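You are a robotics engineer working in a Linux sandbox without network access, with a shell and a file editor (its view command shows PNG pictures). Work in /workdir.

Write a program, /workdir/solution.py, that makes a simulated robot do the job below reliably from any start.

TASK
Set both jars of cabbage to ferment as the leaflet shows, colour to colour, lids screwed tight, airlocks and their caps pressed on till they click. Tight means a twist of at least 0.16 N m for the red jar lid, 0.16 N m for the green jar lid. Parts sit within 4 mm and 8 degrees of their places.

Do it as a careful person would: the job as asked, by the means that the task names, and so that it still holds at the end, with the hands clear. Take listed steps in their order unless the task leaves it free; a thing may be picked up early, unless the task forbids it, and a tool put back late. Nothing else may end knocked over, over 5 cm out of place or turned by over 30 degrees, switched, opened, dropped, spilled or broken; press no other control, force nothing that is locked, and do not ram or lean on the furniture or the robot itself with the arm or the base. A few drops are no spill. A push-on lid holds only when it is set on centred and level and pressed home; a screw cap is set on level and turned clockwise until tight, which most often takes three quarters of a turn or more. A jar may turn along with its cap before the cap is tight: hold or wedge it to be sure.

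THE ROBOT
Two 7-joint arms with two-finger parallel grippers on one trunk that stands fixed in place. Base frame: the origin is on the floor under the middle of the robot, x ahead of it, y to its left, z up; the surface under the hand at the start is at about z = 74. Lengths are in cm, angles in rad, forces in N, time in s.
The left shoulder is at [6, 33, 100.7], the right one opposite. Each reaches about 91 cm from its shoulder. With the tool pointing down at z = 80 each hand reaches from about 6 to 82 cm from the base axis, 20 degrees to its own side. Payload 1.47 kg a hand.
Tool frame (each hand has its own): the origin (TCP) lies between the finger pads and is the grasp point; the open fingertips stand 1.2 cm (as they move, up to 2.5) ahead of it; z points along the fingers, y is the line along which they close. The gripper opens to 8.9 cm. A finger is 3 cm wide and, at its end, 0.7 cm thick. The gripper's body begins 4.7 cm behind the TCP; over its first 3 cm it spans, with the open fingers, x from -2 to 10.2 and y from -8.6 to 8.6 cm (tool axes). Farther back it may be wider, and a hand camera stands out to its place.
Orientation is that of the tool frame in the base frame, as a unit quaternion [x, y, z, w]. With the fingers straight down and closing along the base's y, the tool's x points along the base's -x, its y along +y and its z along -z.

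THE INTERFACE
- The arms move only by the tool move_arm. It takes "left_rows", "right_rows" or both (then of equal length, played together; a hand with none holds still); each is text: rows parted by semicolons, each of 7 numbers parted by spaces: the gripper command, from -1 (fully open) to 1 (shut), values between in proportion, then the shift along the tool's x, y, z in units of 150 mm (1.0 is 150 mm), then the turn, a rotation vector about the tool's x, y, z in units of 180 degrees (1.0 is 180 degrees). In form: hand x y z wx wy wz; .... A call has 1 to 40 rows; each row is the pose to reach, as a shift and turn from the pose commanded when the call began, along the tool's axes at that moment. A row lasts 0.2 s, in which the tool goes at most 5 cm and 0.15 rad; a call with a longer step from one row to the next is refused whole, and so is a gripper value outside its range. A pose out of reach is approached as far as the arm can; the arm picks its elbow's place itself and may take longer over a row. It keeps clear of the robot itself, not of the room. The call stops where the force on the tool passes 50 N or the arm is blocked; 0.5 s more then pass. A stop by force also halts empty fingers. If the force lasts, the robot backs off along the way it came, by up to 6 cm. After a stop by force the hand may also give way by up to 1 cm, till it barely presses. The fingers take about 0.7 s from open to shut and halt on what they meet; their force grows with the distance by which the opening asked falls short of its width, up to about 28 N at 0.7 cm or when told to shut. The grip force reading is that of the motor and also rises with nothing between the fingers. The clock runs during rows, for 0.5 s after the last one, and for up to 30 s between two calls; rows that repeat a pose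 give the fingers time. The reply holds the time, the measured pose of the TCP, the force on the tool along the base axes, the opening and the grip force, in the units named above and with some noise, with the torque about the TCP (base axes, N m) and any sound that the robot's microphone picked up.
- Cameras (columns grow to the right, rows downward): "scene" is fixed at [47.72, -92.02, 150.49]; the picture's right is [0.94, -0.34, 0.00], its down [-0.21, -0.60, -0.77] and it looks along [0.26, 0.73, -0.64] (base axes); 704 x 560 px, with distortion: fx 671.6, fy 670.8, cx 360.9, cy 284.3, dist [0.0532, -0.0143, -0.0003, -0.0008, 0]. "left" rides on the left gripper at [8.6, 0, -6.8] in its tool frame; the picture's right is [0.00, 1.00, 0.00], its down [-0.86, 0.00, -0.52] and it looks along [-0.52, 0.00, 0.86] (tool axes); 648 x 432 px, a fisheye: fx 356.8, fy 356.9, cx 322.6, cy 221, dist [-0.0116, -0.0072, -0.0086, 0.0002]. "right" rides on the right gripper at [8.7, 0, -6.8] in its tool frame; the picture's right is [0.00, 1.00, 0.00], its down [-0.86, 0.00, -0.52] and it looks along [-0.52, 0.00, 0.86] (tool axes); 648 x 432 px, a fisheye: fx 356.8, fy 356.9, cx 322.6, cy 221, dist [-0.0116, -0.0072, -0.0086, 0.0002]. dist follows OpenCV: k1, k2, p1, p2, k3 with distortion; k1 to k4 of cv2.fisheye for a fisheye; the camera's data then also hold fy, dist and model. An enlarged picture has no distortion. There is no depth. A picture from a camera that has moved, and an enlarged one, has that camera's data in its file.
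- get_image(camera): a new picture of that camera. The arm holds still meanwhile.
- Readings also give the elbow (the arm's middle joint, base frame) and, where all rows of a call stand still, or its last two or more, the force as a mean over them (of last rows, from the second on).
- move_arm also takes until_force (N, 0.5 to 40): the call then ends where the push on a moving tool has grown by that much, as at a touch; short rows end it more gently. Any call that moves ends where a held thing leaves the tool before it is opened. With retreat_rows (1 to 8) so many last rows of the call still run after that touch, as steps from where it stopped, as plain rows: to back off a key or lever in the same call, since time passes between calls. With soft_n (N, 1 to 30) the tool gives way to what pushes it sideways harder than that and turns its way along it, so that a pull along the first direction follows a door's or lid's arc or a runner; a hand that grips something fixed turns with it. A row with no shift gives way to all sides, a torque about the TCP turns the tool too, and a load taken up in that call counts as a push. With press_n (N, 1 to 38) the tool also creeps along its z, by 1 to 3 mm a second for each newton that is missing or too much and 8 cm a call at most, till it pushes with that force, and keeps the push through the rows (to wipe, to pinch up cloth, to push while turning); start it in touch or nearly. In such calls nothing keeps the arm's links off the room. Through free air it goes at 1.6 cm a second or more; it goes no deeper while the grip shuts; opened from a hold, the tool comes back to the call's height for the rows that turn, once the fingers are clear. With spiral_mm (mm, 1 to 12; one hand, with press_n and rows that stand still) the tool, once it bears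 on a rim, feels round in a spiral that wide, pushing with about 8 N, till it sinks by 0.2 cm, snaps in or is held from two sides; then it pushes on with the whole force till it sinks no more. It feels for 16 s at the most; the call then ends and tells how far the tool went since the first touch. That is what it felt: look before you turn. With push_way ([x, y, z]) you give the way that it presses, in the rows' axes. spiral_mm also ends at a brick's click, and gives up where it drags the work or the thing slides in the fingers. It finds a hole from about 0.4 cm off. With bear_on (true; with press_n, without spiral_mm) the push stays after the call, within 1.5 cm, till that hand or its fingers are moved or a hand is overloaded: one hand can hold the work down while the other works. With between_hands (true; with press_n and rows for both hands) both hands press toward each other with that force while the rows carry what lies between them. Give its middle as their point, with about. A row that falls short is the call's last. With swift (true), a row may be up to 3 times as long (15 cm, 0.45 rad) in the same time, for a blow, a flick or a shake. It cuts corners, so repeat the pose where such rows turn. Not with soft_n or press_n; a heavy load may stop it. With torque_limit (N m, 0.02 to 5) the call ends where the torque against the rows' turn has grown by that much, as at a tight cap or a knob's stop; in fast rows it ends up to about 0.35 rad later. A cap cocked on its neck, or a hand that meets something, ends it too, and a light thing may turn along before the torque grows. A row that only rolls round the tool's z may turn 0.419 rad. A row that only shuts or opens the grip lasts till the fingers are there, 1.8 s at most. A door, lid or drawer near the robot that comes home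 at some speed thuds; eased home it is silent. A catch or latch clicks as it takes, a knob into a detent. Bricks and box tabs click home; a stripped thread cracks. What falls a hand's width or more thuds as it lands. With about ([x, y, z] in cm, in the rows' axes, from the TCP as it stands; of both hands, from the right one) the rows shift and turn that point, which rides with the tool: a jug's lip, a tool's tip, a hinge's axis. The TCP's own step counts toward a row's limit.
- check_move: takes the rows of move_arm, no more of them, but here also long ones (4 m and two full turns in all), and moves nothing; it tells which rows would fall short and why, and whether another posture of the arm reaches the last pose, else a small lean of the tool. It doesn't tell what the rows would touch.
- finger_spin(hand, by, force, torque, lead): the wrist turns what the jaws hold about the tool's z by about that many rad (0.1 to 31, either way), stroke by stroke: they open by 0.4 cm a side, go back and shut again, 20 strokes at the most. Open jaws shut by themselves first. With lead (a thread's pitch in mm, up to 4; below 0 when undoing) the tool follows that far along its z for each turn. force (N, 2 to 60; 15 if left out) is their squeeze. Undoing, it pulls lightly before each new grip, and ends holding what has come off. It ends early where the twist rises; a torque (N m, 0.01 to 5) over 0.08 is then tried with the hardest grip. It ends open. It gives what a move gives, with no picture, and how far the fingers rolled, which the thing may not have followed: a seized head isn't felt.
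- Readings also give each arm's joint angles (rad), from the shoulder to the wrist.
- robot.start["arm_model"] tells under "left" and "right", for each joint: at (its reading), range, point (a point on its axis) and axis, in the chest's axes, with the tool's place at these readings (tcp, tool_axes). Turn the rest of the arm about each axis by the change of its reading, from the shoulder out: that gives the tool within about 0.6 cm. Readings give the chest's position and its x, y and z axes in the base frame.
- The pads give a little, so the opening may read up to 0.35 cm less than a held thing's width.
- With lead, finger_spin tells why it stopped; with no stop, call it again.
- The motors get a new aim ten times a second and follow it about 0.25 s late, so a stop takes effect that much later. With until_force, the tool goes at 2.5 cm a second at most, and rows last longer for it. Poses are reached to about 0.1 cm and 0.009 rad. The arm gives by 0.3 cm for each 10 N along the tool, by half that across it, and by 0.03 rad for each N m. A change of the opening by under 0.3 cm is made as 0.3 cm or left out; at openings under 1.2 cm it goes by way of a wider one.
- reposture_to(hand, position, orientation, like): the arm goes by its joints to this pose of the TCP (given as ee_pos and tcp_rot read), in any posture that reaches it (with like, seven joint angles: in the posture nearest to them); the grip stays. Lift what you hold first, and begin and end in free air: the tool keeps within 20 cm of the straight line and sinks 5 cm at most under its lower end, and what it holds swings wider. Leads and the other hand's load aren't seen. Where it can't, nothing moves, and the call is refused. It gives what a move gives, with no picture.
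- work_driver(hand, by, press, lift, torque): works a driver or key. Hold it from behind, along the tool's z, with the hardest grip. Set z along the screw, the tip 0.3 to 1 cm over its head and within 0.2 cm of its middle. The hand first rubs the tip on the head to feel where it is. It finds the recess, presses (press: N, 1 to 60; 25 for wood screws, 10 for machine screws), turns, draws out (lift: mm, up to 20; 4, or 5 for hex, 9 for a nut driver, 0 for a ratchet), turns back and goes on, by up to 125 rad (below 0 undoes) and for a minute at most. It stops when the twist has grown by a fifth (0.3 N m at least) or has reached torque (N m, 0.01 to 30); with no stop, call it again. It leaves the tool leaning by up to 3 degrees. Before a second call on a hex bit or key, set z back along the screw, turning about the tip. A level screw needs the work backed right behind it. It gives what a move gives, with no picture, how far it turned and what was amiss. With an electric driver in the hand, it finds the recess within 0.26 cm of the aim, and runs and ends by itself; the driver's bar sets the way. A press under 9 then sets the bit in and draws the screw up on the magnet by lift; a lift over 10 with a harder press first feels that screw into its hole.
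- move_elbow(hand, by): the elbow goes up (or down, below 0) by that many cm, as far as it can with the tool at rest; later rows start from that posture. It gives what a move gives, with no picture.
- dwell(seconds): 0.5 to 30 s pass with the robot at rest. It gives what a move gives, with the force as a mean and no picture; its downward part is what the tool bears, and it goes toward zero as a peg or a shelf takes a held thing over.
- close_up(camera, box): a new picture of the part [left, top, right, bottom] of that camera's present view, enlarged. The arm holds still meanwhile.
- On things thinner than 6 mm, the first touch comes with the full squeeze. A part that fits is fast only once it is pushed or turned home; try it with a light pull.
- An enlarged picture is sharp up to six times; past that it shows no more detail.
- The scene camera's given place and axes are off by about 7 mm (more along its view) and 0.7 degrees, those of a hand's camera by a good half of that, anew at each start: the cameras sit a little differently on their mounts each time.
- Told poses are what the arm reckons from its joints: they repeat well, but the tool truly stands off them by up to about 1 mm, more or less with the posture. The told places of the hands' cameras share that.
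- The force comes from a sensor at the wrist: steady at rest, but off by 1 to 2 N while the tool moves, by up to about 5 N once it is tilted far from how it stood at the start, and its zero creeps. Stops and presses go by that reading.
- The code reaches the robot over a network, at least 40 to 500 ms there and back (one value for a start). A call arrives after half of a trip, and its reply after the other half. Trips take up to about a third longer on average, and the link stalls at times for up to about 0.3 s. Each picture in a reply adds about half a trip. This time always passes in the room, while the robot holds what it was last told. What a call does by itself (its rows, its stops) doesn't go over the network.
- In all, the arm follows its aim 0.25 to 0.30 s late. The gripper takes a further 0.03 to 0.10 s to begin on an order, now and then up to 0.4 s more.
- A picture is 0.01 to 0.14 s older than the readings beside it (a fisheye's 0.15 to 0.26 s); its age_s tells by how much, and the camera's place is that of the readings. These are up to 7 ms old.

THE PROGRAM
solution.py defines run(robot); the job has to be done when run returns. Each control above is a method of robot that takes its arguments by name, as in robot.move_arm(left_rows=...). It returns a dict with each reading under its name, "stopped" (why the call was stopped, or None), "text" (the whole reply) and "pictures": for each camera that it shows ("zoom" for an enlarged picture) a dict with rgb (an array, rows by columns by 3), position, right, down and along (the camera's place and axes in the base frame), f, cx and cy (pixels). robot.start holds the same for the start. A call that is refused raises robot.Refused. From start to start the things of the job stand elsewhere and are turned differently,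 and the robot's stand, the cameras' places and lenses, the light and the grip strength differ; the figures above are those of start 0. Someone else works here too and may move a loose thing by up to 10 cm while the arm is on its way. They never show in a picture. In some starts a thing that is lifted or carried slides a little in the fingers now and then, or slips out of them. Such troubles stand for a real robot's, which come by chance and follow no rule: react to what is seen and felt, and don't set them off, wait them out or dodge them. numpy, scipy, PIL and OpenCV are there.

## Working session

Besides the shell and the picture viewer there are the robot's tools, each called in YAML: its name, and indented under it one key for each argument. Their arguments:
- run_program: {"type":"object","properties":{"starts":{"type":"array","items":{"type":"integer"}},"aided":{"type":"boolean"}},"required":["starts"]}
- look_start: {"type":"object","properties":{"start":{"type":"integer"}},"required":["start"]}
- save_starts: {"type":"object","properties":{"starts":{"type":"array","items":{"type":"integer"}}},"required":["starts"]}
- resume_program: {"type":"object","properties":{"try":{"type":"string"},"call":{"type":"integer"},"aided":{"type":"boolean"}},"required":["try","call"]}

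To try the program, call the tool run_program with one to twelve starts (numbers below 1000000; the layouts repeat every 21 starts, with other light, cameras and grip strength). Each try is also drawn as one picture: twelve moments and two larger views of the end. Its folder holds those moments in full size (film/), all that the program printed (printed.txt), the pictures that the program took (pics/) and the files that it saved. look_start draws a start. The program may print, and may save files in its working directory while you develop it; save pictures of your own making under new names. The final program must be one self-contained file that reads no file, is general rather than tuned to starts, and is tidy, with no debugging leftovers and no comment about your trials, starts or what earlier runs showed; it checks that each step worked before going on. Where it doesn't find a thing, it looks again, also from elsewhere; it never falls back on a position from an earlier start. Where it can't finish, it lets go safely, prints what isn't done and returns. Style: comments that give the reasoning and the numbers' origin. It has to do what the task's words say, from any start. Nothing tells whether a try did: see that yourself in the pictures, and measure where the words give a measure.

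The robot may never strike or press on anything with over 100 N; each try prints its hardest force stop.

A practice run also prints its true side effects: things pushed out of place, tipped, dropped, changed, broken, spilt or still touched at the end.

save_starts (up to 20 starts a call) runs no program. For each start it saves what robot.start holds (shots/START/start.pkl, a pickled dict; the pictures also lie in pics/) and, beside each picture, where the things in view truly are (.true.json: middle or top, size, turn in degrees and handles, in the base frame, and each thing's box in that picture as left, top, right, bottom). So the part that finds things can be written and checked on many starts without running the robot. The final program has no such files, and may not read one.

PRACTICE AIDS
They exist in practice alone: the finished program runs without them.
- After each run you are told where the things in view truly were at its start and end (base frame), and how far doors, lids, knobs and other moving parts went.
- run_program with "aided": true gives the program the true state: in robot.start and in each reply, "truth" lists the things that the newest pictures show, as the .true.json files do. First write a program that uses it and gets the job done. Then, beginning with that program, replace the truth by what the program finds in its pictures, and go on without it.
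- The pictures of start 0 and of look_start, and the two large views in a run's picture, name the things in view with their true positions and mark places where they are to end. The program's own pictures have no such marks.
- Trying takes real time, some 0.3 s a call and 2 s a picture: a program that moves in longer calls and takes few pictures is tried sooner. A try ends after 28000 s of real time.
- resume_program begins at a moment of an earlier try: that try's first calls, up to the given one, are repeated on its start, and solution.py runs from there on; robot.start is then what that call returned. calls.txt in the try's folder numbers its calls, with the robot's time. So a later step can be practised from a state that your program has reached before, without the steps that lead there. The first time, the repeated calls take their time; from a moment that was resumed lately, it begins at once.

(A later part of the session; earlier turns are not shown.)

```bash
cd /workdir; cat > dev/mont.py <<'E'
import sys,glob
from PIL import Image,ImageDraw
def mont(files,out,cols=3,w=648):
    ims=[Image.open(f).convert('RGB') if isinstance(f,str) else Image.fromarray(f) for f in files]
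    ims=[m.resize((w,int(m.height*w/m.width)),Image.LANCZOS) if m.width!=w else m for m in ims]
    h=max(m.height for m in ims);o=Image.new('RGB',(cols*w,h*((len(ims)+cols-1)//cols)))
    for i,m in enumerate(ims):
        if isinstance(files[i],str): ImageDraw.Draw(m).text((3,3),'/'.join(files[i].split('/')[-3:])[-45:],fill=(255,255,0))
        o.paste(m,((i%cols)*w,(i//cols)*h))
    o.save(out)
if __name__=='__main__':
    mont(sys.argv[3:],'/tmp/a.png',int(sys.argv[1]),int(sys.argv[2]))
E
cat > solution.py <<'E'
import numpy as np, pickle, time
from scipy.spatial.transform import Rotation as Rot
def fk(st,h,q):
    m=st['arm_model'][h]; R=np.eye(3);t=np.array(st['chest position']);P=[];A=[]
    for i in range(7):
        a=np.array(m['axis'][i]);p=np.array(m['point'][i])
        P.append(R@p+t);A.append(R@a)
        Ri=Rot.from_rotvec(a/np.linalg.norm(a)*(q[i]-m['at'][i])).as_matrix()
        t=t+R@(p-Ri@p);R=R@Ri
    return R@np.array(m['tcp'])+t,R@np.array(m['tool_axes']).T,np.array(P),np.array(A)
def run(robot):
    st=robot.start; f=open('log.txt','w')
    def jo(h,q):
        p,R,_,_=fk(st,h,q);t=time.time()
        try:
            r=robot.reposture_to(hand=h,position=[float(v) for v in p],orientation=[float(v) for v in Rot.from_matrix(R).as_quat()],like=q)
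            print(h,q,p.round(1),'->',r[h+'_joint angles'],r[h+'_ee_pos'],r['stopped'],r['clock'],round(time.time()-t,1),r['text'].split('\n')[-1],file=f)
        except robot.Refused as e: print(h,q,p,'refused',e,file=f)
    jo('left',[0.3,0,0,1.7,0,1.44,0]);robot.get_image(camera='left')
    jo('right',[0.1,0,0,1.7,0,1.44,0]);robot.get_image(camera='right')
    jo('right',[0.1,0.2,0,1.4,-.6,2.0,-.6]);robot.get_image(camera='right')
    jo('right',[0.1,0.2,0,1.4,.6,2.0,.6]);robot.get_image(camera='right')
    jo('right',[0.1,0.2,0,1.4,1.0,1.7,1.2]);robot.get_image(camera='right')
    jo('right',[0.1,0,0,1.7,0,1.44,0])
    jo('left',[0.1,0.2,0,1.4,.6,2.0,.6]);robot.get_image(camera='left')
    jo('left',[0.1,0.2,0,1.4,1.0,1.7,1.2]);robot.get_image(camera='left')
    jo('left',[0.3,0.2,0,1.4,-.6,2.0,-.6]);robot.get_image(camera='left')
    jo('left',[0.3,0.2,0,1.4,-1.0,1.7,-1.2]);robot.get_image(camera='left')
    f.close()
E
```

```text
(no output)
```

run_program:
  starts: [11]
  aided: true

```text
start 11: the program ran to its end; ended at 27 s after 19 calls; force stops 0; side effects: none; picture: runs/004_start11/film.png
truly, at the start (base frame, cm): jar stand middle [65.8, -10.3, 75.6], turned -94.0 degrees; red cabbage jar middle [58.2, 44.7, 77.5], turned 1.0 degrees; glass weight middle [57.2, 8.5, 77.1], turned 41.0 degrees; airlock float middle [62.1, 20.3, 77.5], turned -90.0 degrees; white cabbage jar middle [72.0, -63.3, 77.5], turned -6.0 degrees; glass weight middle [57.0, -52.3, 77.1], turned 37.0 degrees; airlock float middle [60.8, -40.3, 77.5], turned -87.0 degrees; red jar lid middle [69.0, -33.2, 76.9], turned -51.0 degrees; red airlock middle [82.7, 26.0, 75.6], turned -58.0 degrees; red airlock cap middle [47.6, -18.4, 74.7],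 turned 19.0 degrees; green jar lid middle [45.6, 9.6, 76.4], turned -148.0 degrees; green airlock middle [64.7, -60.5, 75.6], turned 93.0 degrees; green airlock cap middle [43.8, 24.3, 74.7], turned -79.0 degrees; fermenting set right board middle [59.8, -40.3, 74.8], turned -87.0 degrees; fermenting set left board middle [61.1, 20.3, 74.8], turned -90.0 degrees
truly, at the end (base frame, cm): jar stand middle [65.8, -10.3, 75.6], turned -94.0 degrees; red cabbage jar middle [58.2, 44.7, 77.5], turned 1.0 degrees; glass weight middle [57.2, 8.5, 77.1], turned 41.0 degrees; airlock float middle [62.1, 20.3, 77.5], turned -90.0 degrees; white cabbage jar middle [72.0, -63.3, 77.5], turned -6.0 degrees; glass weight middle [57.0, -52.3, 77.1], turned 37.0 degrees; airlock float middle [60.8, -40.3, 77.5], turned -87.0 degrees; red jar lid middle [69.0, -33.2, 76.9], turned -51.0 degrees; red airlock middle [82.7, 26.0, 75.6], turned -58.0 degrees; red airlock cap middle [47.6, -18.4, 74.7], turned 19.0 degrees; green jar lid middle [45.6, 9.6, 76.4], turned -148.0 degrees; green airlock middle [64.7, -60.5, 75.6], turned 93.0 degrees; green airlock cap middle [43.8, 24.3, 74.7], turned -79.0 degrees; fermenting set right board middle [59.8, -40.3, 74.8], turned -87.0 degrees
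```

```bash
cd /workdir; cat runs/004*/log.txt; python3 dev/mont.py 3 648 $(ls runs/004*/pics/*.png | tail -n +4)
```

```text
left [0.3, 0, 0, 1.7, 0, 1.44, 0] [ 51.7  18.9 108.6] -> [0.525, -0.002, -0.225, 1.702, -0.003, 1.438, 0.002] [51.73, 18.96, 108.63] None 3.6 3.6 chest axes: [[1.0, 0.0, 0.0], [0.0, 1.0, 0.0], [0.0, 0.0, 1.0]]
right [0.1, 0, 0, 1.7, 0, 1.44, 0] [ 53.6 -28.2 108.6] -> [0.199, 0.002, -0.099, 1.696, 0.0, 1.442, 0.005] [53.64, -28.25, 108.63] None 7.7 3.9 chest axes: [[1.0, 0.0, 0.0], [0.0, 1.0, 0.0], [0.0, 0.0, 1.0]]
right [0.1, 0.2, 0, 1.4, -0.6, 2.0, -0.6] [ 48.7 -43.2 114.1] -> [0.099, 0.199, -0.002, 1.4, -0.597, 1.998, -0.599] [48.68, -43.24, 114.13] None 9.7 1.7 chest axes: [[1.0, 0.0, 0.0001], [0.0, 1.0, 0.0], [-0.0001, 0.0, 1.0]]
right [0.1, 0.2, 0, 1.4, 0.6, 2.0, 0.6] [ 45.8 -14.5 114.1] -> [0.098, 0.201, 0.003, 1.398, 0.6, 2.0, 0.602] [45.82, -14.47, 114.09] None 12.4 2.3 chest axes: [[1.0, 0.0, 0.0], [0.0, 1.0, 0.0], [0.0, 0.0, 1.0]]
right [0.1, 0.2, 0, 1.4, 1.0, 1.7, 1.2] [ 53.   -6.8 121.3] -> [0.105, 0.206, -0.007, 1.391, 1.0, 1.709, 1.203] [53.03, -6.78, 121.22] None 14.5 1.7 chest axes: [[1.0, 0.0, -0.0001], [0.0, 1.0, 0.0], [0.0001, 0.0, 1.0]]
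right [0.1, 0, 0, 1.7, 0, 1.44, 0] [ 53.6 -28.2 108.6] -> [0.126, -0.003, -0.026, 1.705, 0.0, 1.435, 0.002] [53.58, -28.26, 108.58] None 17.3 2.5 chest axes: [[1.0, 0.0, 0.0001], [0.0, 1.0, 0.0], [-0.0001, 0.0, 1.0]]
left [0.1, 0.2, 0, 1.4, 0.6, 2.0, 0.6] [ 45.8  14.5 114.1] -> [0.094, 0.197, 0.009, 1.401, 0.595, 1.997, 0.597] [45.75, 14.49, 114.09] None 18.9 1.7 chest axes: [[1.0, 0.0, 0.0], [0.0, 1.0, 0.0], [0.0, 0.0, 1.0]]
left [0.1, 0.2, 0, 1.4, 1.0, 1.7, 1.2] [ 53.    6.8 121.3] -> [0.101, 0.201, -0.003, 1.4, 1.004, 1.703, 1.197] [52.96, 6.79, 121.25] None 20.9 1.7 chest axes: [[1.0, -0.0001, 0.0001], [0.0001, 1.0, -0.0001], [-0.0001, 0.0001, 1.0]]
left [0.3, 0.2, 0, 1.4, -0.6, 2.0, -0.6] [ 49.9  34.6 114.1] -> [0.23, 0.204, 0.084, 1.391, -0.613, 2.014, -0.59] [49.83, 34.51, 114.15] None 24.2 3.0 chest axes: [[1.0, 0.0, 0.0001], [0.0, 1.0, 0.0], [-0.0001, 0.0, 1.0]]
left [0.3, 0.2, 0, 1.4, -1.0, 1.7, -1.2] [ 59.5  38.9 121.3] -> [0.218, 0.204, 0.098, 1.395, -1.016, 1.719, -1.196] [59.49, 38.87, 121.23] None 26.2 1.9 chest axes: [[1.0, 0.0, -0.0001], [0.0, 1.0, 0.0], [0.0001, 0.0, 1.0]]
```

View /tmp/a.png

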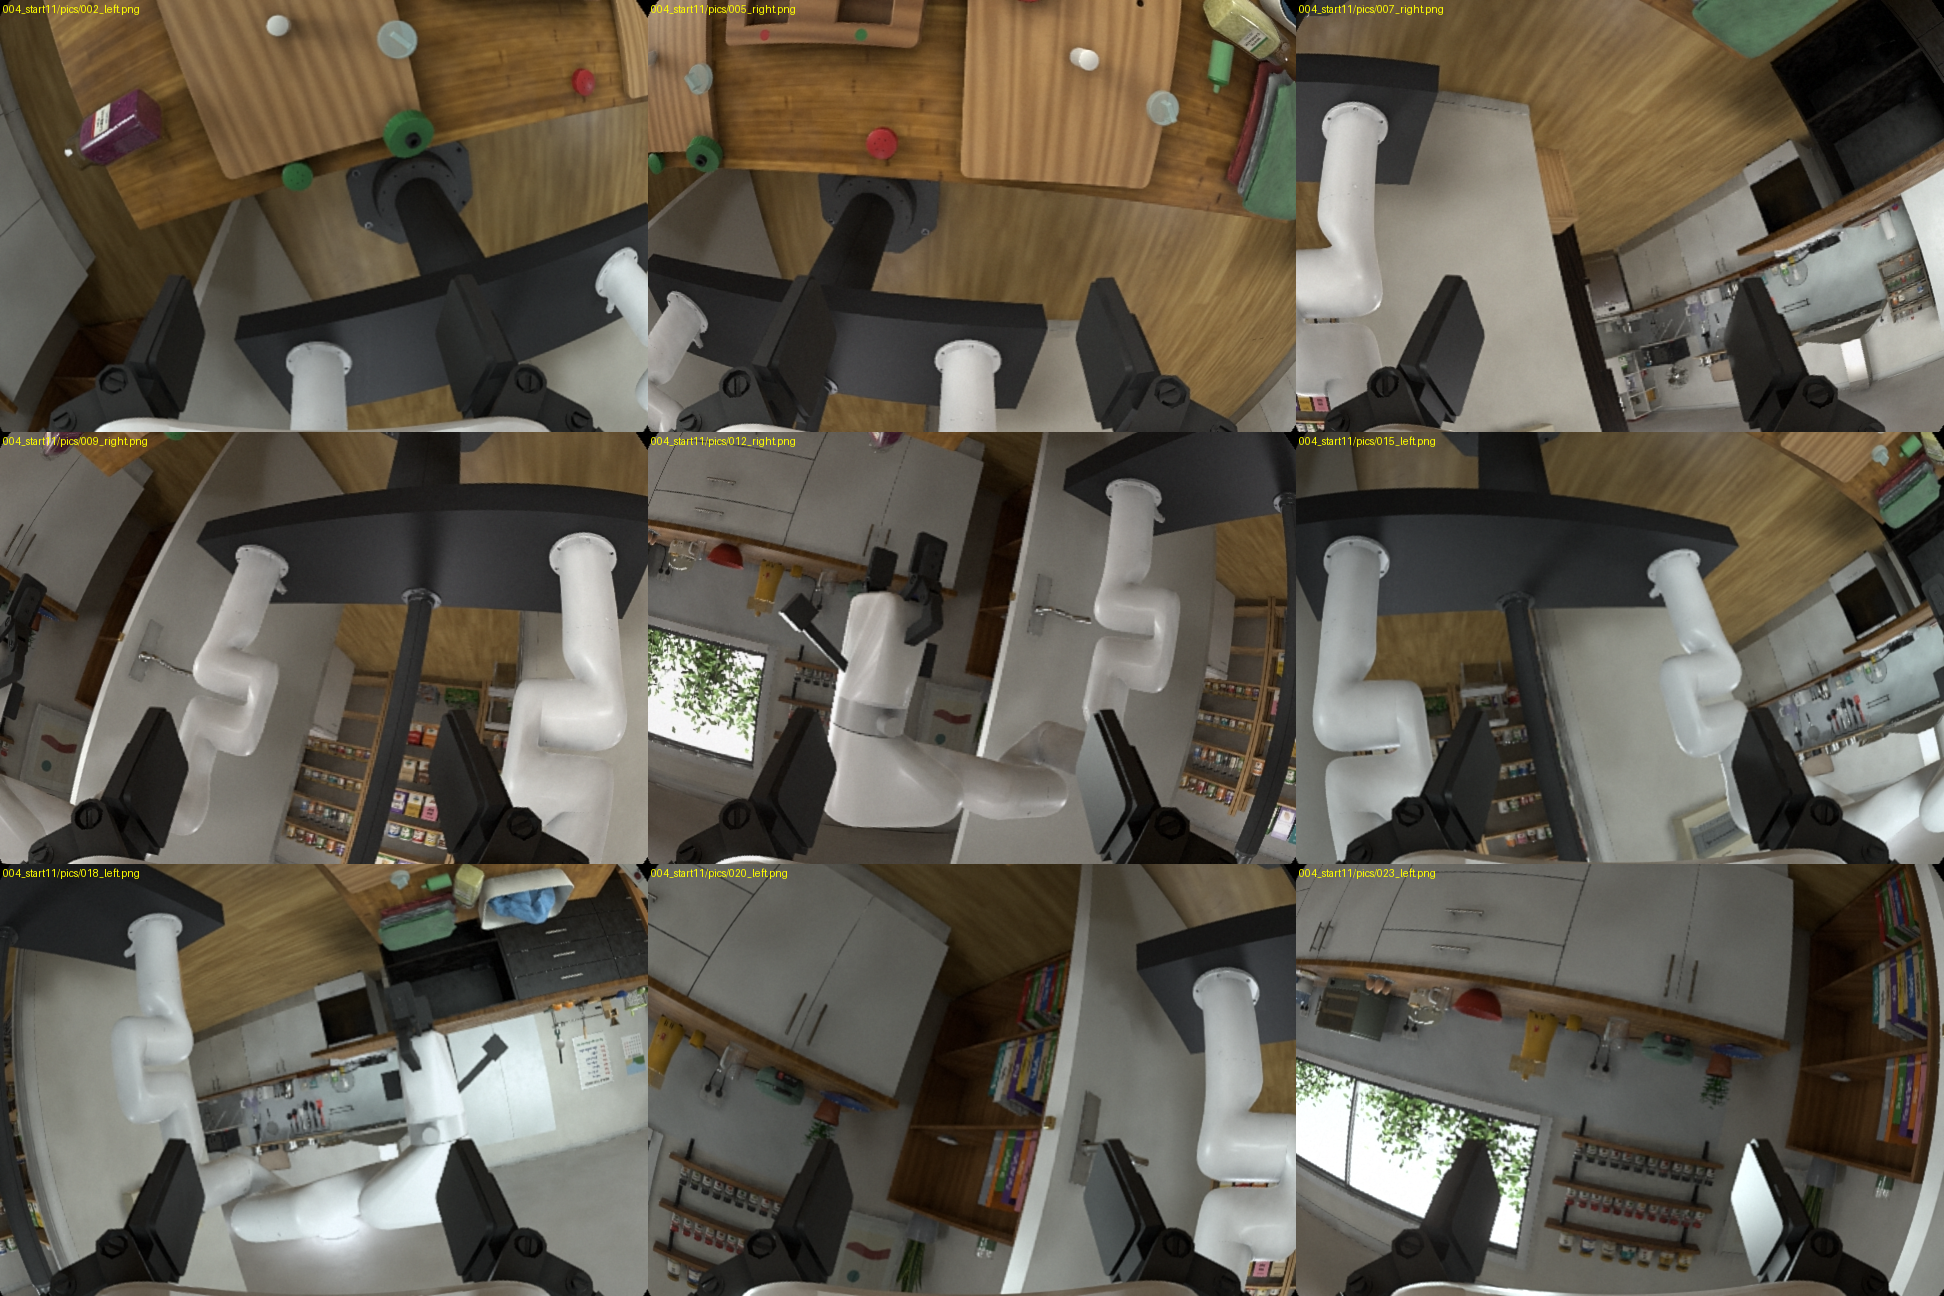

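```bash
mkdir -p /workdir/src; cd /workdir
cat > src/a_geometry.py <<'E'
import time

import cv2
import numpy as np
from scipy import ndimage
from scipy.optimize import least_squares
from scipy.spatial.transform import Rotation

TABLE = 74.0
SIDE = {"left": 1, "right": -1}
UP = np.array([0.0, 0.0, 1.0])


# ---------------------------------------------------------------- geometry

def unit(v):
    v = np.asarray(v, float)
    return v / np.maximum(np.linalg.norm(v, axis=-1, keepdims=True), 1e-12)


def pose(rot=np.eye(3), at=(0, 0, 0)):
    """4 x 4 pose; both arguments may be stacks."""
    rot, at = np.asarray(rot, float), np.asarray(at, float)
    out = np.zeros(np.broadcast_shapes(rot.shape[:-2], at.shape[:-1]) + (4, 4))
    out[..., :3, :3], out[..., :3, 3], out[..., 3, 3] = rot, at, 1
    return out


def turn(axis, angle):
    """Pose(s) turned about axis 0, 1 or 2."""
    angle = np.asarray(angle, float)
    i, j = (axis + 1) % 3, (axis + 2) % 3
    out = np.tile(np.eye(4), angle.shape + (1, 1))
    out[..., i, i] = out[..., j, j] = np.cos(angle)
    out[..., j, i], out[..., i, j] = np.sin(angle), -np.sin(angle)
    return out


def inverse(T):
    rot = np.swapaxes(T[..., :3, :3], -1, -2)
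    return pose(rot, -(rot @ T[..., :3, 3:])[..., 0])


def shifted(T, by):
    return pose(T[..., :3, :3], T[..., :3, 3] + by)


def apply(T, points):
    """Points (n x 3) carried by pose(s) T."""
    return np.asarray(points, float) @ np.swapaxes(T[..., :3, :3], -1, -2) + T[..., None, :3, 3]


def nudge(v):
    """Pose from a shift and a rotation vector."""
    return pose(Rotation.from_rotvec(v[3:]).as_matrix(), v[:3])


def offset(A, B):
    """Shift and rotation vector that lead from pose A to pose B, in A's axes."""
    D = inverse(A) @ B
    return np.r_[D[:3, 3], Rotation.from_matrix(D[:3, :3]).as_rotvec()]


def frame(z, x_hint, at=(0, 0, 0)):
    """Pose(s) with the given z axis and the x axis nearest to x_hint."""
    z = unit(z)
    y = unit(np.cross(z, x_hint))
    return pose(np.stack([np.cross(y, z), y, np.broadcast_to(z, y.shape)], -1), at)


def angle_between(a, b):
    return np.arccos(np.clip(np.sum(unit(a) * unit(b), -1), -1, 1))


class Arm:
    """Kinematics of one arm with its third joint at zero.

    That keeps the elbow straight above the line from shoulder to wrist, so it
    never swings out toward whatever stands beside the robot. The link lengths
    are those of robot.start["arm_model"] with all joints turned to zero.
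    """
    UPPER = np.array([5.25, 0, 29.3])
    FORE = np.array([-7.75, 0, 34.25])
    HAND = np.array([-7.6, 0, 24.7])
    FLIP = turn(2, np.pi)
    STRETCH = 64.35   # shoulder to wrist; the straight arm measures 64.9

    def __init__(self, hand, start):
        self.shoulder = np.add(start["arm_model"][hand]["point"][0], start["chest position"])
        self.signs = np.where(np.arange(7) % 2, 1, -SIDE[hand])

    def forward(self, q):
        """Tool pose(s), elbow and wrist for joint angles q."""
        q = np.asarray(q) * self.signs
        elbow = (pose(at=self.shoulder) @ turn(2, q[..., 0]) @ turn(1, q[..., 1])
                 @ turn(2, q[..., 2]) @ pose(at=self.UPPER))
        wrist = elbow @ turn(1, q[..., 3]) @ pose(at=self.FORE)
        tool = (wrist @ turn(2, q[..., 4]) @ turn(1, q[..., 5]) @ pose(at=self.HAND)
                @ turn(2, q[..., 6]) @ self.FLIP)
        return tool, elbow[..., :3, 3], wrist[..., :3, 3]

    def solve(self, T):
        """Joint angles for tool pose(s) T, and a strain: 0 at ease, inf out of reach."""
        upper, fore = np.linalg.norm(self.UPPER), np.linalg.norm(self.FORE)
        upper_lean, fore_lean = (np.arctan2(v[0], v[2]) for v in (self.UPPER, self.FORE))
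        z = T[..., :3, 2]
        flange = T[..., :3, 3] - self.HAND[2] * z - self.shoulder
        along = unit(flange)
        # The wrist lies beside the tool's axis, on the side that the forearm comes
        # from; the forearm in turn follows from the wrist. A few rounds settle both.
        for _ in range(14):
            aside = unit(along - np.sum(along * z, -1, keepdims=True) * z)
            wrist = flange + self.HAND[0] * aside
            span = np.linalg.norm(wrist, axis=-1)
            bend = np.arccos(np.clip((span**2 - upper**2 - fore**2) / (2 * upper * fore), -1, 1))
            heading = np.arctan2(wrist[..., 1], wrist[..., 0])
            lift = (np.arccos(wrist[..., 2] / span) - upper_lean
                    - np.arctan2(fore * np.sin(bend), upper + fore * np.cos(bend)))
            elbow = bend + upper_lean - fore_lean
            slope = np.sin(lift + elbow)
            before, along = along, np.stack(
                [slope * np.cos(heading), slope * np.sin(heading), np.cos(lift + elbow)], -1)
        M = turn(1, -lift - elbow) @ turn(2, -heading) @ T @ self.FLIP
        twist = np.arctan2(M[..., 1, 2], M[..., 0, 2])
        nod = np.arccos(np.clip(M[..., 2, 2], -1, 1))
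        roll = np.arctan2(M[..., 2, 1], -M[..., 2, 0])
        q = np.stack([heading, lift, 0 * lift, elbow, twist, nod, roll], -1) * self.signs
        # Well inside the joints' ranges, off the straight wrist, the elbow ahead of the trunk.
        fine = ((span < self.STRETCH) & (np.linalg.norm(along - before, axis=-1) < 0.01)
                & (lift > -0.6) & (elbow < 2.75) & (np.abs(heading) < 1.2)
                & (np.abs(twist) < 2.2) & (nod > 0.3) & (nod < 2.45) & (np.abs(roll) < 2.85))
        strain = (np.maximum(span - 62.5, 0) ** 2 * 0.3 + np.maximum(0.6 - nod, 0) * 3
                  + np.maximum(nod - 2.1, 0) * 2 + np.maximum(np.abs(roll) - 1.9, 0)
                  + np.maximum(np.abs(twist) - 1.2, 0) + 0.03 * np.abs(roll))
        return q, np.where(fine, strain, np.inf)


class View:
    """A picture with its camera: pose T (x right, y down, z along) and lens."""

    def __init__(self, picture, camera, mount_error=np.eye(4)):
        self.camera = camera
        self.rgb = picture["rgb"]
        self.told = frame(picture["along"], picture["right"], picture["position"])
        self.T = self.told @ mount_error
        self.f = np.array([picture["f"], picture.get("fy", picture["f"])])
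        self.centre = np.array([picture["cx"], picture["cy"]])
        self.fisheye = picture.get("model") == "fisheye"
        self.dist = np.array(picture.get("dist", np.zeros(5)), float)
        self.size = np.array(self.rgb.shape[1::-1])

    def bend(self, local):
        """Pixels of points given in the camera's own axes."""
        k = self.dist
        if self.fisheye:
            r = np.maximum(np.hypot(local[..., 0], local[..., 1]), 1e-9)
            a = np.minimum(np.arctan2(r, local[..., 2]), 1.35)   # beyond the corners
            b = a * a
            scale = a * (1 + b * (k[0] + b * (k[1] + b * (k[2] + b * k[3])))) / r
        else:
            depth = np.maximum(local[..., 2], 1e-3)
            b = np.minimum((local[..., 0] ** 2 + local[..., 1] ** 2) / depth**2, 1)
            scale = (1 + b * (k[0] + b * k[1])) / depth   # the tangential terms stay under a pixel
        return local[..., :2] * scale[..., None] * self.f + self.centre

    def project(self, points):
        return self.bend((np.asarray(points) - self.T[:3, 3]) @ self.T[:3, :3])

    def local_rays(self, pixels):
        K = np.array([[self.f[0], 0, self.centre[0]], [0, self.f[1], self.centre[1]], [0, 0, 1]])
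        undistort = cv2.fisheye.undistortPoints if self.fisheye else cv2.undistortPoints
        flat = undistort(np.array(pixels, float).reshape(-1, 1, 2), K, self.dist)[:, 0]
        return unit(np.c_[flat, np.ones(len(flat))])

    def on_level(self, pixels, z):
        """Where the pixels' rays meet the level z."""
        rays = self.local_rays(pixels) @ self.T[:3, :3].T
        return self.T[:3, 3] + rays * ((z - self.T[2, 3]) / np.minimum(rays[:, 2:], -1e-3))

    def shows(self, pixels, margin=0):
        return np.all((pixels >= margin) & (pixels <= self.size - 1 - margin), -1)
E
cat > dev/collect.py <<'E'

import pickle
MOUNT={}
def run(robot):
    st=robot.start; f=open('log.txt','w'); out=[]
    arms={h:Arm(h,st) for h in SIDE}; S={'r':st}
    truth={}
    def tr(r):
        for t in r.get('truth',[]): truth[(t['name'],round(t['centre'][0]/3),round(t['centre'][1]/3))]=t
    tr(st)
    def tool(h):
        r=S['r'];return pose(Rotation.from_quat(r[h+'_tcp_rot']).as_matrix(),r[h+'_ee_pos'])
    for h in SIDE: MOUNT[h]=inverse(tool(h))@View(st['pictures'][h],h).T
    def jo(h,q):
        T=arms[h].forward(q)[0]
        try:
            r=robot.reposture_to(hand=h,position=T[:3,3].tolist(),orientation=Rotation.from_matrix(T[:3,:3]).as_quat().tolist(),like=[float(v) for v in q]);S['r']=r
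            print(h,np.round(q,2),np.round(np.array(r[h+'_joint angles'])-q,2),r['stopped'],r['clock'],file=f);return True
        except robot.Refused as e: print(h,np.round(q,2),T[:3,3],'refused',e,file=f);return False
    def cam(eye,at,roll,h):
        head=np.arctan2(at[1]-arms[h].shoulder[1],at[0]-arms[h].shoulder[0])+roll
        return frame(np.subtract(at,eye),[np.sin(head),-np.cos(head),0],eye)@inverse(MOUNT[h])
    def keep(tag,h,r,key):
        tr(r);out.append(dict(tag=tag,cam=h,pic=r['pictures'][key],tool=tool(h) if h!='scene' else None,truth=r.get('truth'),state={k:v for k,v in S['r'].items() if k not in('pictures','truth')}))
    park=lambda h: jo(h,np.array([0.1,-0.25,0,2.0,0,1.1,0]))
    for h in SIDE: park(h)
    time.sleep(.4);keep('scene','scene',robot.get_image(camera='scene'),'scene')
    for h,s in SIDE.items():
        for eye,at,roll in [((52,44,118),(64,42,74),0),((80,42,110),(76,40,74),0),((62,36,108),(58,20,74),1.5),((74,10,112),(68,10,74),0.3),((52,4,112),(62,16,74),-1.2),((44,16,110),(62,0,74),0)]:
            eye=np.array(eye)*[1,s,1]-[0,4,0];at=np.array(at)*[1,s,1]-[0,4,0]
            q,c=arms[h].solve(cam(eye,at,roll*s,h))
            if np.isfinite(c) and jo(h,q):
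                time.sleep(.4);keep('survey',h,robot.get_image(camera=h),h)
            else: print('no',h,eye,q,file=f)
        for t in sorted(truth.values(),key=lambda t:t['centre'][1]*s):
            c=np.array(t['centre'])
            if any(w in t['name'] for w in('board','leaflet','shirt')) or max(t['size'])>26 or not any(w in t['name'] for w in('jar','airlock','weight')): continue
            if (c[1]>-2)!=(s>0) and 'stand' not in t['name']: continue
            size=max(t['size']);dist=max(22,size*1.3+10);used=[]
            for k in range(2):
                az,el,roll=np.meshgrid(np.arange(12)*np.pi/6,[0.05,.3,.6],np.arange(-3,4)*.5);az,el,roll=az.ravel(),el.ravel(),roll.ravel()
                d=np.c_[np.sin(el)*np.cos(az),np.sin(el)*np.sin(az),np.cos(el)]
                eyes=c+d*np.maximum(dist,(104-c[2])/d[:,2:]);Ts=np.array([cam(e,c,r,h) for e,r in zip(eyes,roll)])
                q,cost=arms[h].solve(Ts)
                cost=cost+.3*np.abs(q-S['r'][h+'_joint angles']).max(1)+np.where((eyes[:,0]>80)&(np.abs(eyes[:,1]+5)<40),9,0)
                cost+= 3*np.maximum(0.65-angle_between(d,used[0]),0) if used else el*2
                i=np.argmin(cost);used.append(d[i])
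                if np.isfinite(cost[i]) and jo(h,q[i]):
                    v=View(st['pictures'][h],h);v.T=tool(h)@MOUNT[h];u=v.project(c);rad=v.f[0]*(size/2+2.5)/np.linalg.norm(eyes[i]-c)
                    time.sleep(.4);keep(t['name'],h,robot.close_up(camera=h,box=[int(u[0]-rad),max(0,int(u[1]-rad)),int(u[0]+rad),min(431,int(u[1]+rad))]),'zoom');out[-1]['thing']=t
        park(h)
    pickle.dump(dict(views=out,truth=list(truth.values()),start=st),open('data.pkl','wb'));f.close()
E
cat src/a_geometry.py dev/collect.py > solution.py
python3 - <<'E'
import pickle
from solution import *
st=pickle.load(open('shots/0/start.pkl','rb'))
for h in SIDE:
    a=Arm(h,st);print(a.forward(st[h+'_joint angles'])[0].round(3),st[h+'_ee_pos'])
    q=np.random.uniform([-.8,-.3,0,.8,-1.5,.4,-2.5],[.8,1,0,2.4,1.5,2.3,2.5],(2000,7));T=a.forward(q)[0];t=time.time();q2,c=a.solve(T);print(time.time()-t,np.isfinite(c).mean(),np.percentile(np.abs(q2-q).max(1)[np.isfinite(c)],[50,95,99,100]),np.abs(a.forward(q2)[0]-T)[np.isfinite(c)].max())
E
```

```text
[[-1.00000e+00 -1.00000e-03 -2.00000e-03  3.76570e+01]
 [-1.00000e-03  1.00000e+00  1.00000e-03  1.06750e+01]
 [ 2.00000e-03  1.00000e-03 -1.00000e+00  1.07387e+02]
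 [ 0.00000e+00  0.00000e+00  0.00000e+00  1.00000e+00]] [37.66, 10.7, 107.42]
0.005494356155395508 0.9995 [4.02557987e-10 5.24698925e-06 8.76744566e-05 8.39476085e-03] 0.11930482660247321
[[-1.0000e+00 -0.0000e+00 -0.0000e+00  4.2325e+01]
 [-0.0000e+00  1.0000e+00 -1.0000e-03 -2.9029e+01]
 [ 0.0000e+00 -1.0000e-03 -1.0000e+00  1.0352e+02]
 [ 0.0000e+00  0.0000e+00  0.0000e+00  1.0000e+00]] [42.35, -28.99, 103.58]
0.004998445510864258 1.0 [3.94394475e-10 2.19419966e-06 1.45318192e-04 2.14928565e-03] 0.03291232264842847
```

run_program:
  starts: [0,3]
  aided: true

```text
start 0: the program ran to its end; ended at 124 s after 79 calls; force stops 0; side effects: none; picture: runs/005_start0/film.png
truly, at the start (base frame, cm): jar stand middle [63.5, -9.0, 75.6], turned -90.0 degrees; red cabbage jar middle [52.3, 14.6, 82.4], turned -35.0 degrees; glass weight middle [48.2, 0.1, 75.5], turned 88.0 degrees; airlock float middle [65.0, 22.8, 77.5], turned -90.0 degrees; white cabbage jar middle [54.3, -44.6, 82.4], turned 178.0 degrees; glass weight middle [62.4, -33.8, 77.1], turned 91.0 degrees; airlock float middle [64.5, -38.5, 77.5], turned -90.0 degrees; red jar lid middle [74.5, -9.8, 75.3], turned -156.0 degrees; red airlock middle [45.8, 28.9, 75.6], turned 105.0 degrees; red airlock cap middle [71.7, -38.3, 76.3], turned -12.0 degrees; green jar lid middle [51.8, -19.2, 75.3], turned 50.0 degrees; green airlock middle [88.8, -54.3, 75.6], turned -128.0 degrees; green airlock cap middle [61.5, 29.0, 76.3], turned 1.0 degrees; fermenting set right board middle [63.5, -38.5, 74.8], turned -90.0 degrees; fermenting set left board middle [64.0, 22.8, 74.8], turned -90.0 degrees
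truly, at the end (base frame, cm): jar stand middle [63.5, -9.0, 75.6], turned -90.0 degrees; red cabbage jar middle [52.3, 14.6, 82.4], turned -35.0 degrees; glass weight middle [48.2, 0.1, 75.5], turned 88.0 degrees; airlock float middle [65.0, 22.8, 77.5], turned -90.0 degrees; white cabbage jar middle [54.3, -44.6, 82.4], turned 178.0 degrees; glass weight middle [62.4, -33.8, 77.1], turned 91.0 degrees; airlock float middle [64.5, -38.5, 77.5], turned -90.0 degrees; red jar lid middle [74.5, -9.8, 75.3], turned -156.0 degrees; red airlock middle [45.8, 28.9, 75.6], turned 105.0 degrees; red airlock cap middle [71.7, -38.3, 76.3], turned -12.0 degrees; green jar lid middle [51.8, -19.2, 75.3], turned 50.0 degrees; green airlock middle [88.8, -54.3, 75.6], turned -128.0 degrees; green airlock cap middle [61.5, 29.0, 76.3], turned 1.0 degrees; fermenting set left board middle [64.0, 22.8, 74.8], turned -90.0 degrees; fermenting set right board middle [63.5, -38.5, 74.8], turned -90.0 degrees

start 3: the program ran to its end; ended at 126 s after 79 calls; force stops 0; side effects: none; picture: runs/005_start3/film.png
truly, at the start (base frame, cm): jar stand middle [68.5, 1.0, 75.6], turned -90.0 degrees; red cabbage jar middle [94.3, 33.2, 77.0], turned -80.0 degrees; glass weight middle [74.8, 22.4, 77.1], turned -56.0 degrees; airlock float middle [69.5, 30.5, 77.5], turned -90.0 degrees; white cabbage jar middle [79.9, 6.8, 80.8], turned 103.0 degrees; glass weight middle [57.3, -6.0, 75.5], turned 108.0 degrees; airlock float middle [67.4, -29.7, 77.5], turned -99.0 degrees; red jar lid middle [64.9, -17.5, 76.9], turned 71.0 degrees; red airlock middle [53.2, 7.9, 75.6], turned 149.0 degrees; red airlock cap middle [49.7, -32.6, 75.7], turned 69.0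 degrees; green jar lid middle [70.2, 39.7, 76.9], turned 85.0 degrees; green airlock middle [80.3, -3.4, 75.6], turned -105.0 degrees; green airlock cap middle [55.0, 34.3, 76.3], turned 29.0 degrees; fermenting set right board middle [66.5, -29.5, 74.8], turned -99.0 degrees; fermenting set leaflet middle [96.6, -2.0, 87.3], turned -91.0 degrees
truly, at the end (base frame, cm): jar stand middle [68.5, 1.0, 75.6], turned -90.0 degrees; red cabbage jar middle [94.3, 33.2, 77.0], turned -80.0 degrees; glass weight middle [74.8, 22.4, 77.1], turned -56.0 degrees; airlock float middle [69.5, 30.5, 77.5], turned -90.0 degrees; white cabbage jar middle [79.9, 6.8, 80.8], turned 103.0 degrees; glass weight middle [57.3, -6.0, 75.5], turned 108.0 degrees; airlock float middle [67.4, -29.7, 77.5], turned -99.0 degrees; red jar lid middle [64.9, -17.5, 76.9], turned 71.0 degrees; red airlock middle [53.2, 7.9, 75.6], turned 149.0 degrees; red airlock cap middle [49.7, -32.6, 75.7], turned 69.0 degrees; green jar lid middle [70.2, 39.7, 76.9], turned 85.0 degrees; green airlock middle [80.3, -3.4, 75.6], turned -105.0 degrees; green airlock cap middle [55.0, 34.3, 76.3], turned 29.0 degrees; fermenting set right board middle [66.5, -29.5, 74.8], turned -99.0 degrees; fermenting set left board middle [68.5, 30.5, 74.8], turned -90.0 degrees
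```

```bash
cd /workdir; cat runs/005_start0/log.txt | cut -c1-200 | head -30; grep -c . runs/005_start3/log.txt; grep -v None runs/005*/log.txt
```

```text
left [ 0.1  -0.25  0.    2.    0.    1.1   0.  ] [ 0.04  0.   -0.04 -0.   -0.01  0.    0.01] None 3.7
right [ 0.1  -0.25  0.    2.    0.    1.1   0.  ] [ 0.01 -0.   -0.01  0.   -0.   -0.01  0.  ] None 7.7
no left [ 52  40 118] [-0.10336106 -0.56814325  0.          2.6119755   0.2308284   0.30067108
 -0.1982723 ]
left [-0.08  0.44 -0.    1.5   0.08  0.77 -0.06] [ 0.01  0.   -0.01 -0.    0.01  0.   -0.  ] None 10.4
left [ 0.19  0.17 -0.    1.74 -0.09  1.16  1.44] [ 0.05 -0.   -0.05  0.    0.01 -0.   -0.01] None 14.2
left [ 0.43  0.43 -0.    1.43 -0.13  0.91  0.39] [-0.01  0.    0.01  0.   -0.   -0.    0.  ] None 17.4
left [ 0.46  0.01 -0.    1.92  0.16  0.9  -1.28] [-0.06 -0.    0.06  0.    0.   -0.    0.  ] None 21.2
no left [ 44  12 110] [ 0.46623958 -0.37624573  0.          2.55121662  2.2997892   0.23224793
 -2.32293574]
left [ 0.49  0.31 -0.    1.52  0.46  0.89 -0.86] [-0.02  0.    0.02 -0.01 -0.01  0.    0.  ] None 23.6
left [ 0.86  0.43 -0.    1.32 -0.06  1.17 -1.4 ] [-0.03 -0.    0.04  0.01 -0.02 -0.01  0.01] None 26.1
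left [ 0.42  0.13 -0.    2.05  0.65  0.93 -1.62] [-0.01  0.    0.01 -0.   -0.    0.   -0.  ] None 29.0
left [ 0.11 -0.02  0.    2.29  1.12  0.91 -1.16] [ 0.12 -0.   -0.13  0.    0.   -0.    0.  ] None 31.6
left [ 0.22 -0.34  0.    2.47  0.63  0.63 -1.11] [ 0.    0.   -0.    0.   -0.01 -0.   -0.  ] None 34.1
left [ 0.5   0.27 -0.    1.63 -0.1   1.26 -0.4 ] [-0.02  0.01  0.02 -0.   -0.01  0.01  0.  ] None 37.1
left [ 0.07  0.15 -0.    2.09  0.57  0.57 -1.03] [ 0.03  0.   -0.03 -0.    0.02  0.01 -0.02] None 39.8
left [ 0.34  0.15 -0.    1.88 -0.06  0.91 -1.42] [-0.07  0.    0.07 -0.   -0.01  0.    0.01] None 42.5
left [-0.18 -0.34  0.    2.54  0.62  0.9  -1.67] [ 0.01  0.   -0.01  0.   -0.   -0.    0.  ] None 45.2
left [-0.7  -0.36  0.    2.6   0.98  1.09 -1.22] [ 0.04  0.   -0.04  0.   -0.01 -0.01  0.  ] None 47.8
left [-0.15  0.09 -0.    2.13  0.74  0.82 -1.73] [-0.11  0.    0.12  0.   -0.02 -0.01  0.01] None 50.3
left [-0.44  0.52 -0.    1.52  0.82  1.37 -1.13] [ 0.01  0.01 -0.01 -0.01  0.    0.01  0.  ] None 53.0
left [ 0.1  -0.25  0.    2.    0.    1.1   0.  ] [ 0.  0.  0.  0. -0. -0.  0.] None 56.1
right [-0.3  -0.49 -0.    2.55  0.46  0.33 -0.45] [-0.01 -0.    0.   -0.    0.01  0.   -0.01] None 58.0
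right [-0.18  0.48  0.    1.44  0.06  0.79 -0.05] [ 0.02  0.   -0.02  0.    0.02 -0.   -0.01] None 61.2
right [ 0.05  0.2   0.    1.69 -0.1   1.23  1.41] [ 0.03 -0.   -0.04  0.    0.01 -0.   -0.01] None 64.7
right [ 0.33  0.33  0.    1.57 -0.16  0.87  0.41] [-0.01 -0.    0.02 -0.   -0.01  0.    0.01] None 67.7
right [ 0.31 -0.13 -0.    2.11  0.2   0.82 -1.34] [-0.02 -0.    0.02 -0.    0.    0.    0.  ] None 71.6
no right [ 44 -20 110] [ 0.3799798  -0.54418645 -0.          2.73024954  2.2240304   0.26072402
 -2.21305667]
47
runs/005_start0/log.txt:no left [ 52  40 118] [-0.10336106 -0.56814325  0.          2.6119755   0.2308284   0.30067108
runs/005_start0/log.txt: -0.1982723 ]
runs/005_start0/log.txt:no left [ 44  12 110] [ 0.46623958 -0.37624573  0.          2.55121662  2.2997892   0.23224793
runs/005_start0/log.txt: -2.32293574]
runs/005_start0/log.txt:no right [ 44 -20 110] [ 0.3799798  -0.54418645 -0.          2.73024954  2.2240304   0.26072402
runs/005_start0/log.txt: -2.21305667]
runs/005_start3/log.txt:no left [ 52  40 118] [-0.10242094 -0.57081083  0.          2.61511007  0.23551401  0.30160876
runs/005_start3/log.txt: -0.20367693]
runs/005_start3/log.txt:no left [ 44  12 110] [ 0.47060784 -0.37790673  0.          2.55545528  2.30993009  0.23219346
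runs/005_start3/log.txt: -2.33310457]
runs/005_start3/log.txt:no right [ 44 -20 110] [ 0.38193582 -0.54402897 -0.          2.73241072  2.23031294  0.25865672
runs/005_start3/log.txt: -2.21674922]
```

```bash
cd /workdir; python3 - <<'E'
import pickle,sys
sys.path.insert(0,'dev')
from mont import mont
d=pickle.load(open('runs/005_start3/data.pkl','rb'))
mont([v['pic']['rgb'] for v in d['views'] if v['tag']=='survey'],'/tmp/a.png',3,560)
mont([v['pic']['rgb'] for v in d['views'] if 'thing' in v],'/tmp/b.png',7,290)
print([{k:x for k,x in v['pic'].items() if k!='rgb'} for v in d['views'] if 'thing' in v][:2])
E
```

```text
[{'position': array([ 67.34,   2.75, 118.  ]), 'right': array([-0.8267, -0.5626,  0.0046]), 'down': array([-0.5622,  0.8256, -0.0478]), 'along': array([ 0.0232, -0.0421, -0.9988]), 'f': 835.5, 'cx': 328.3, 'cy': 328.0, 'age_s': 0.232}, {'position': array([ 56.4 , -19.89, 110.61]), 'right': array([-0.956 ,  0.0634, -0.2865]), 'down': array([-0.0889,  0.868 ,  0.4886]), 'along': array([ 0.2796,  0.4926, -0.8242]), 'f': 835.5, 'cx': 322.7, 'cy': 329.4, 'age_s': 0.242}]
```

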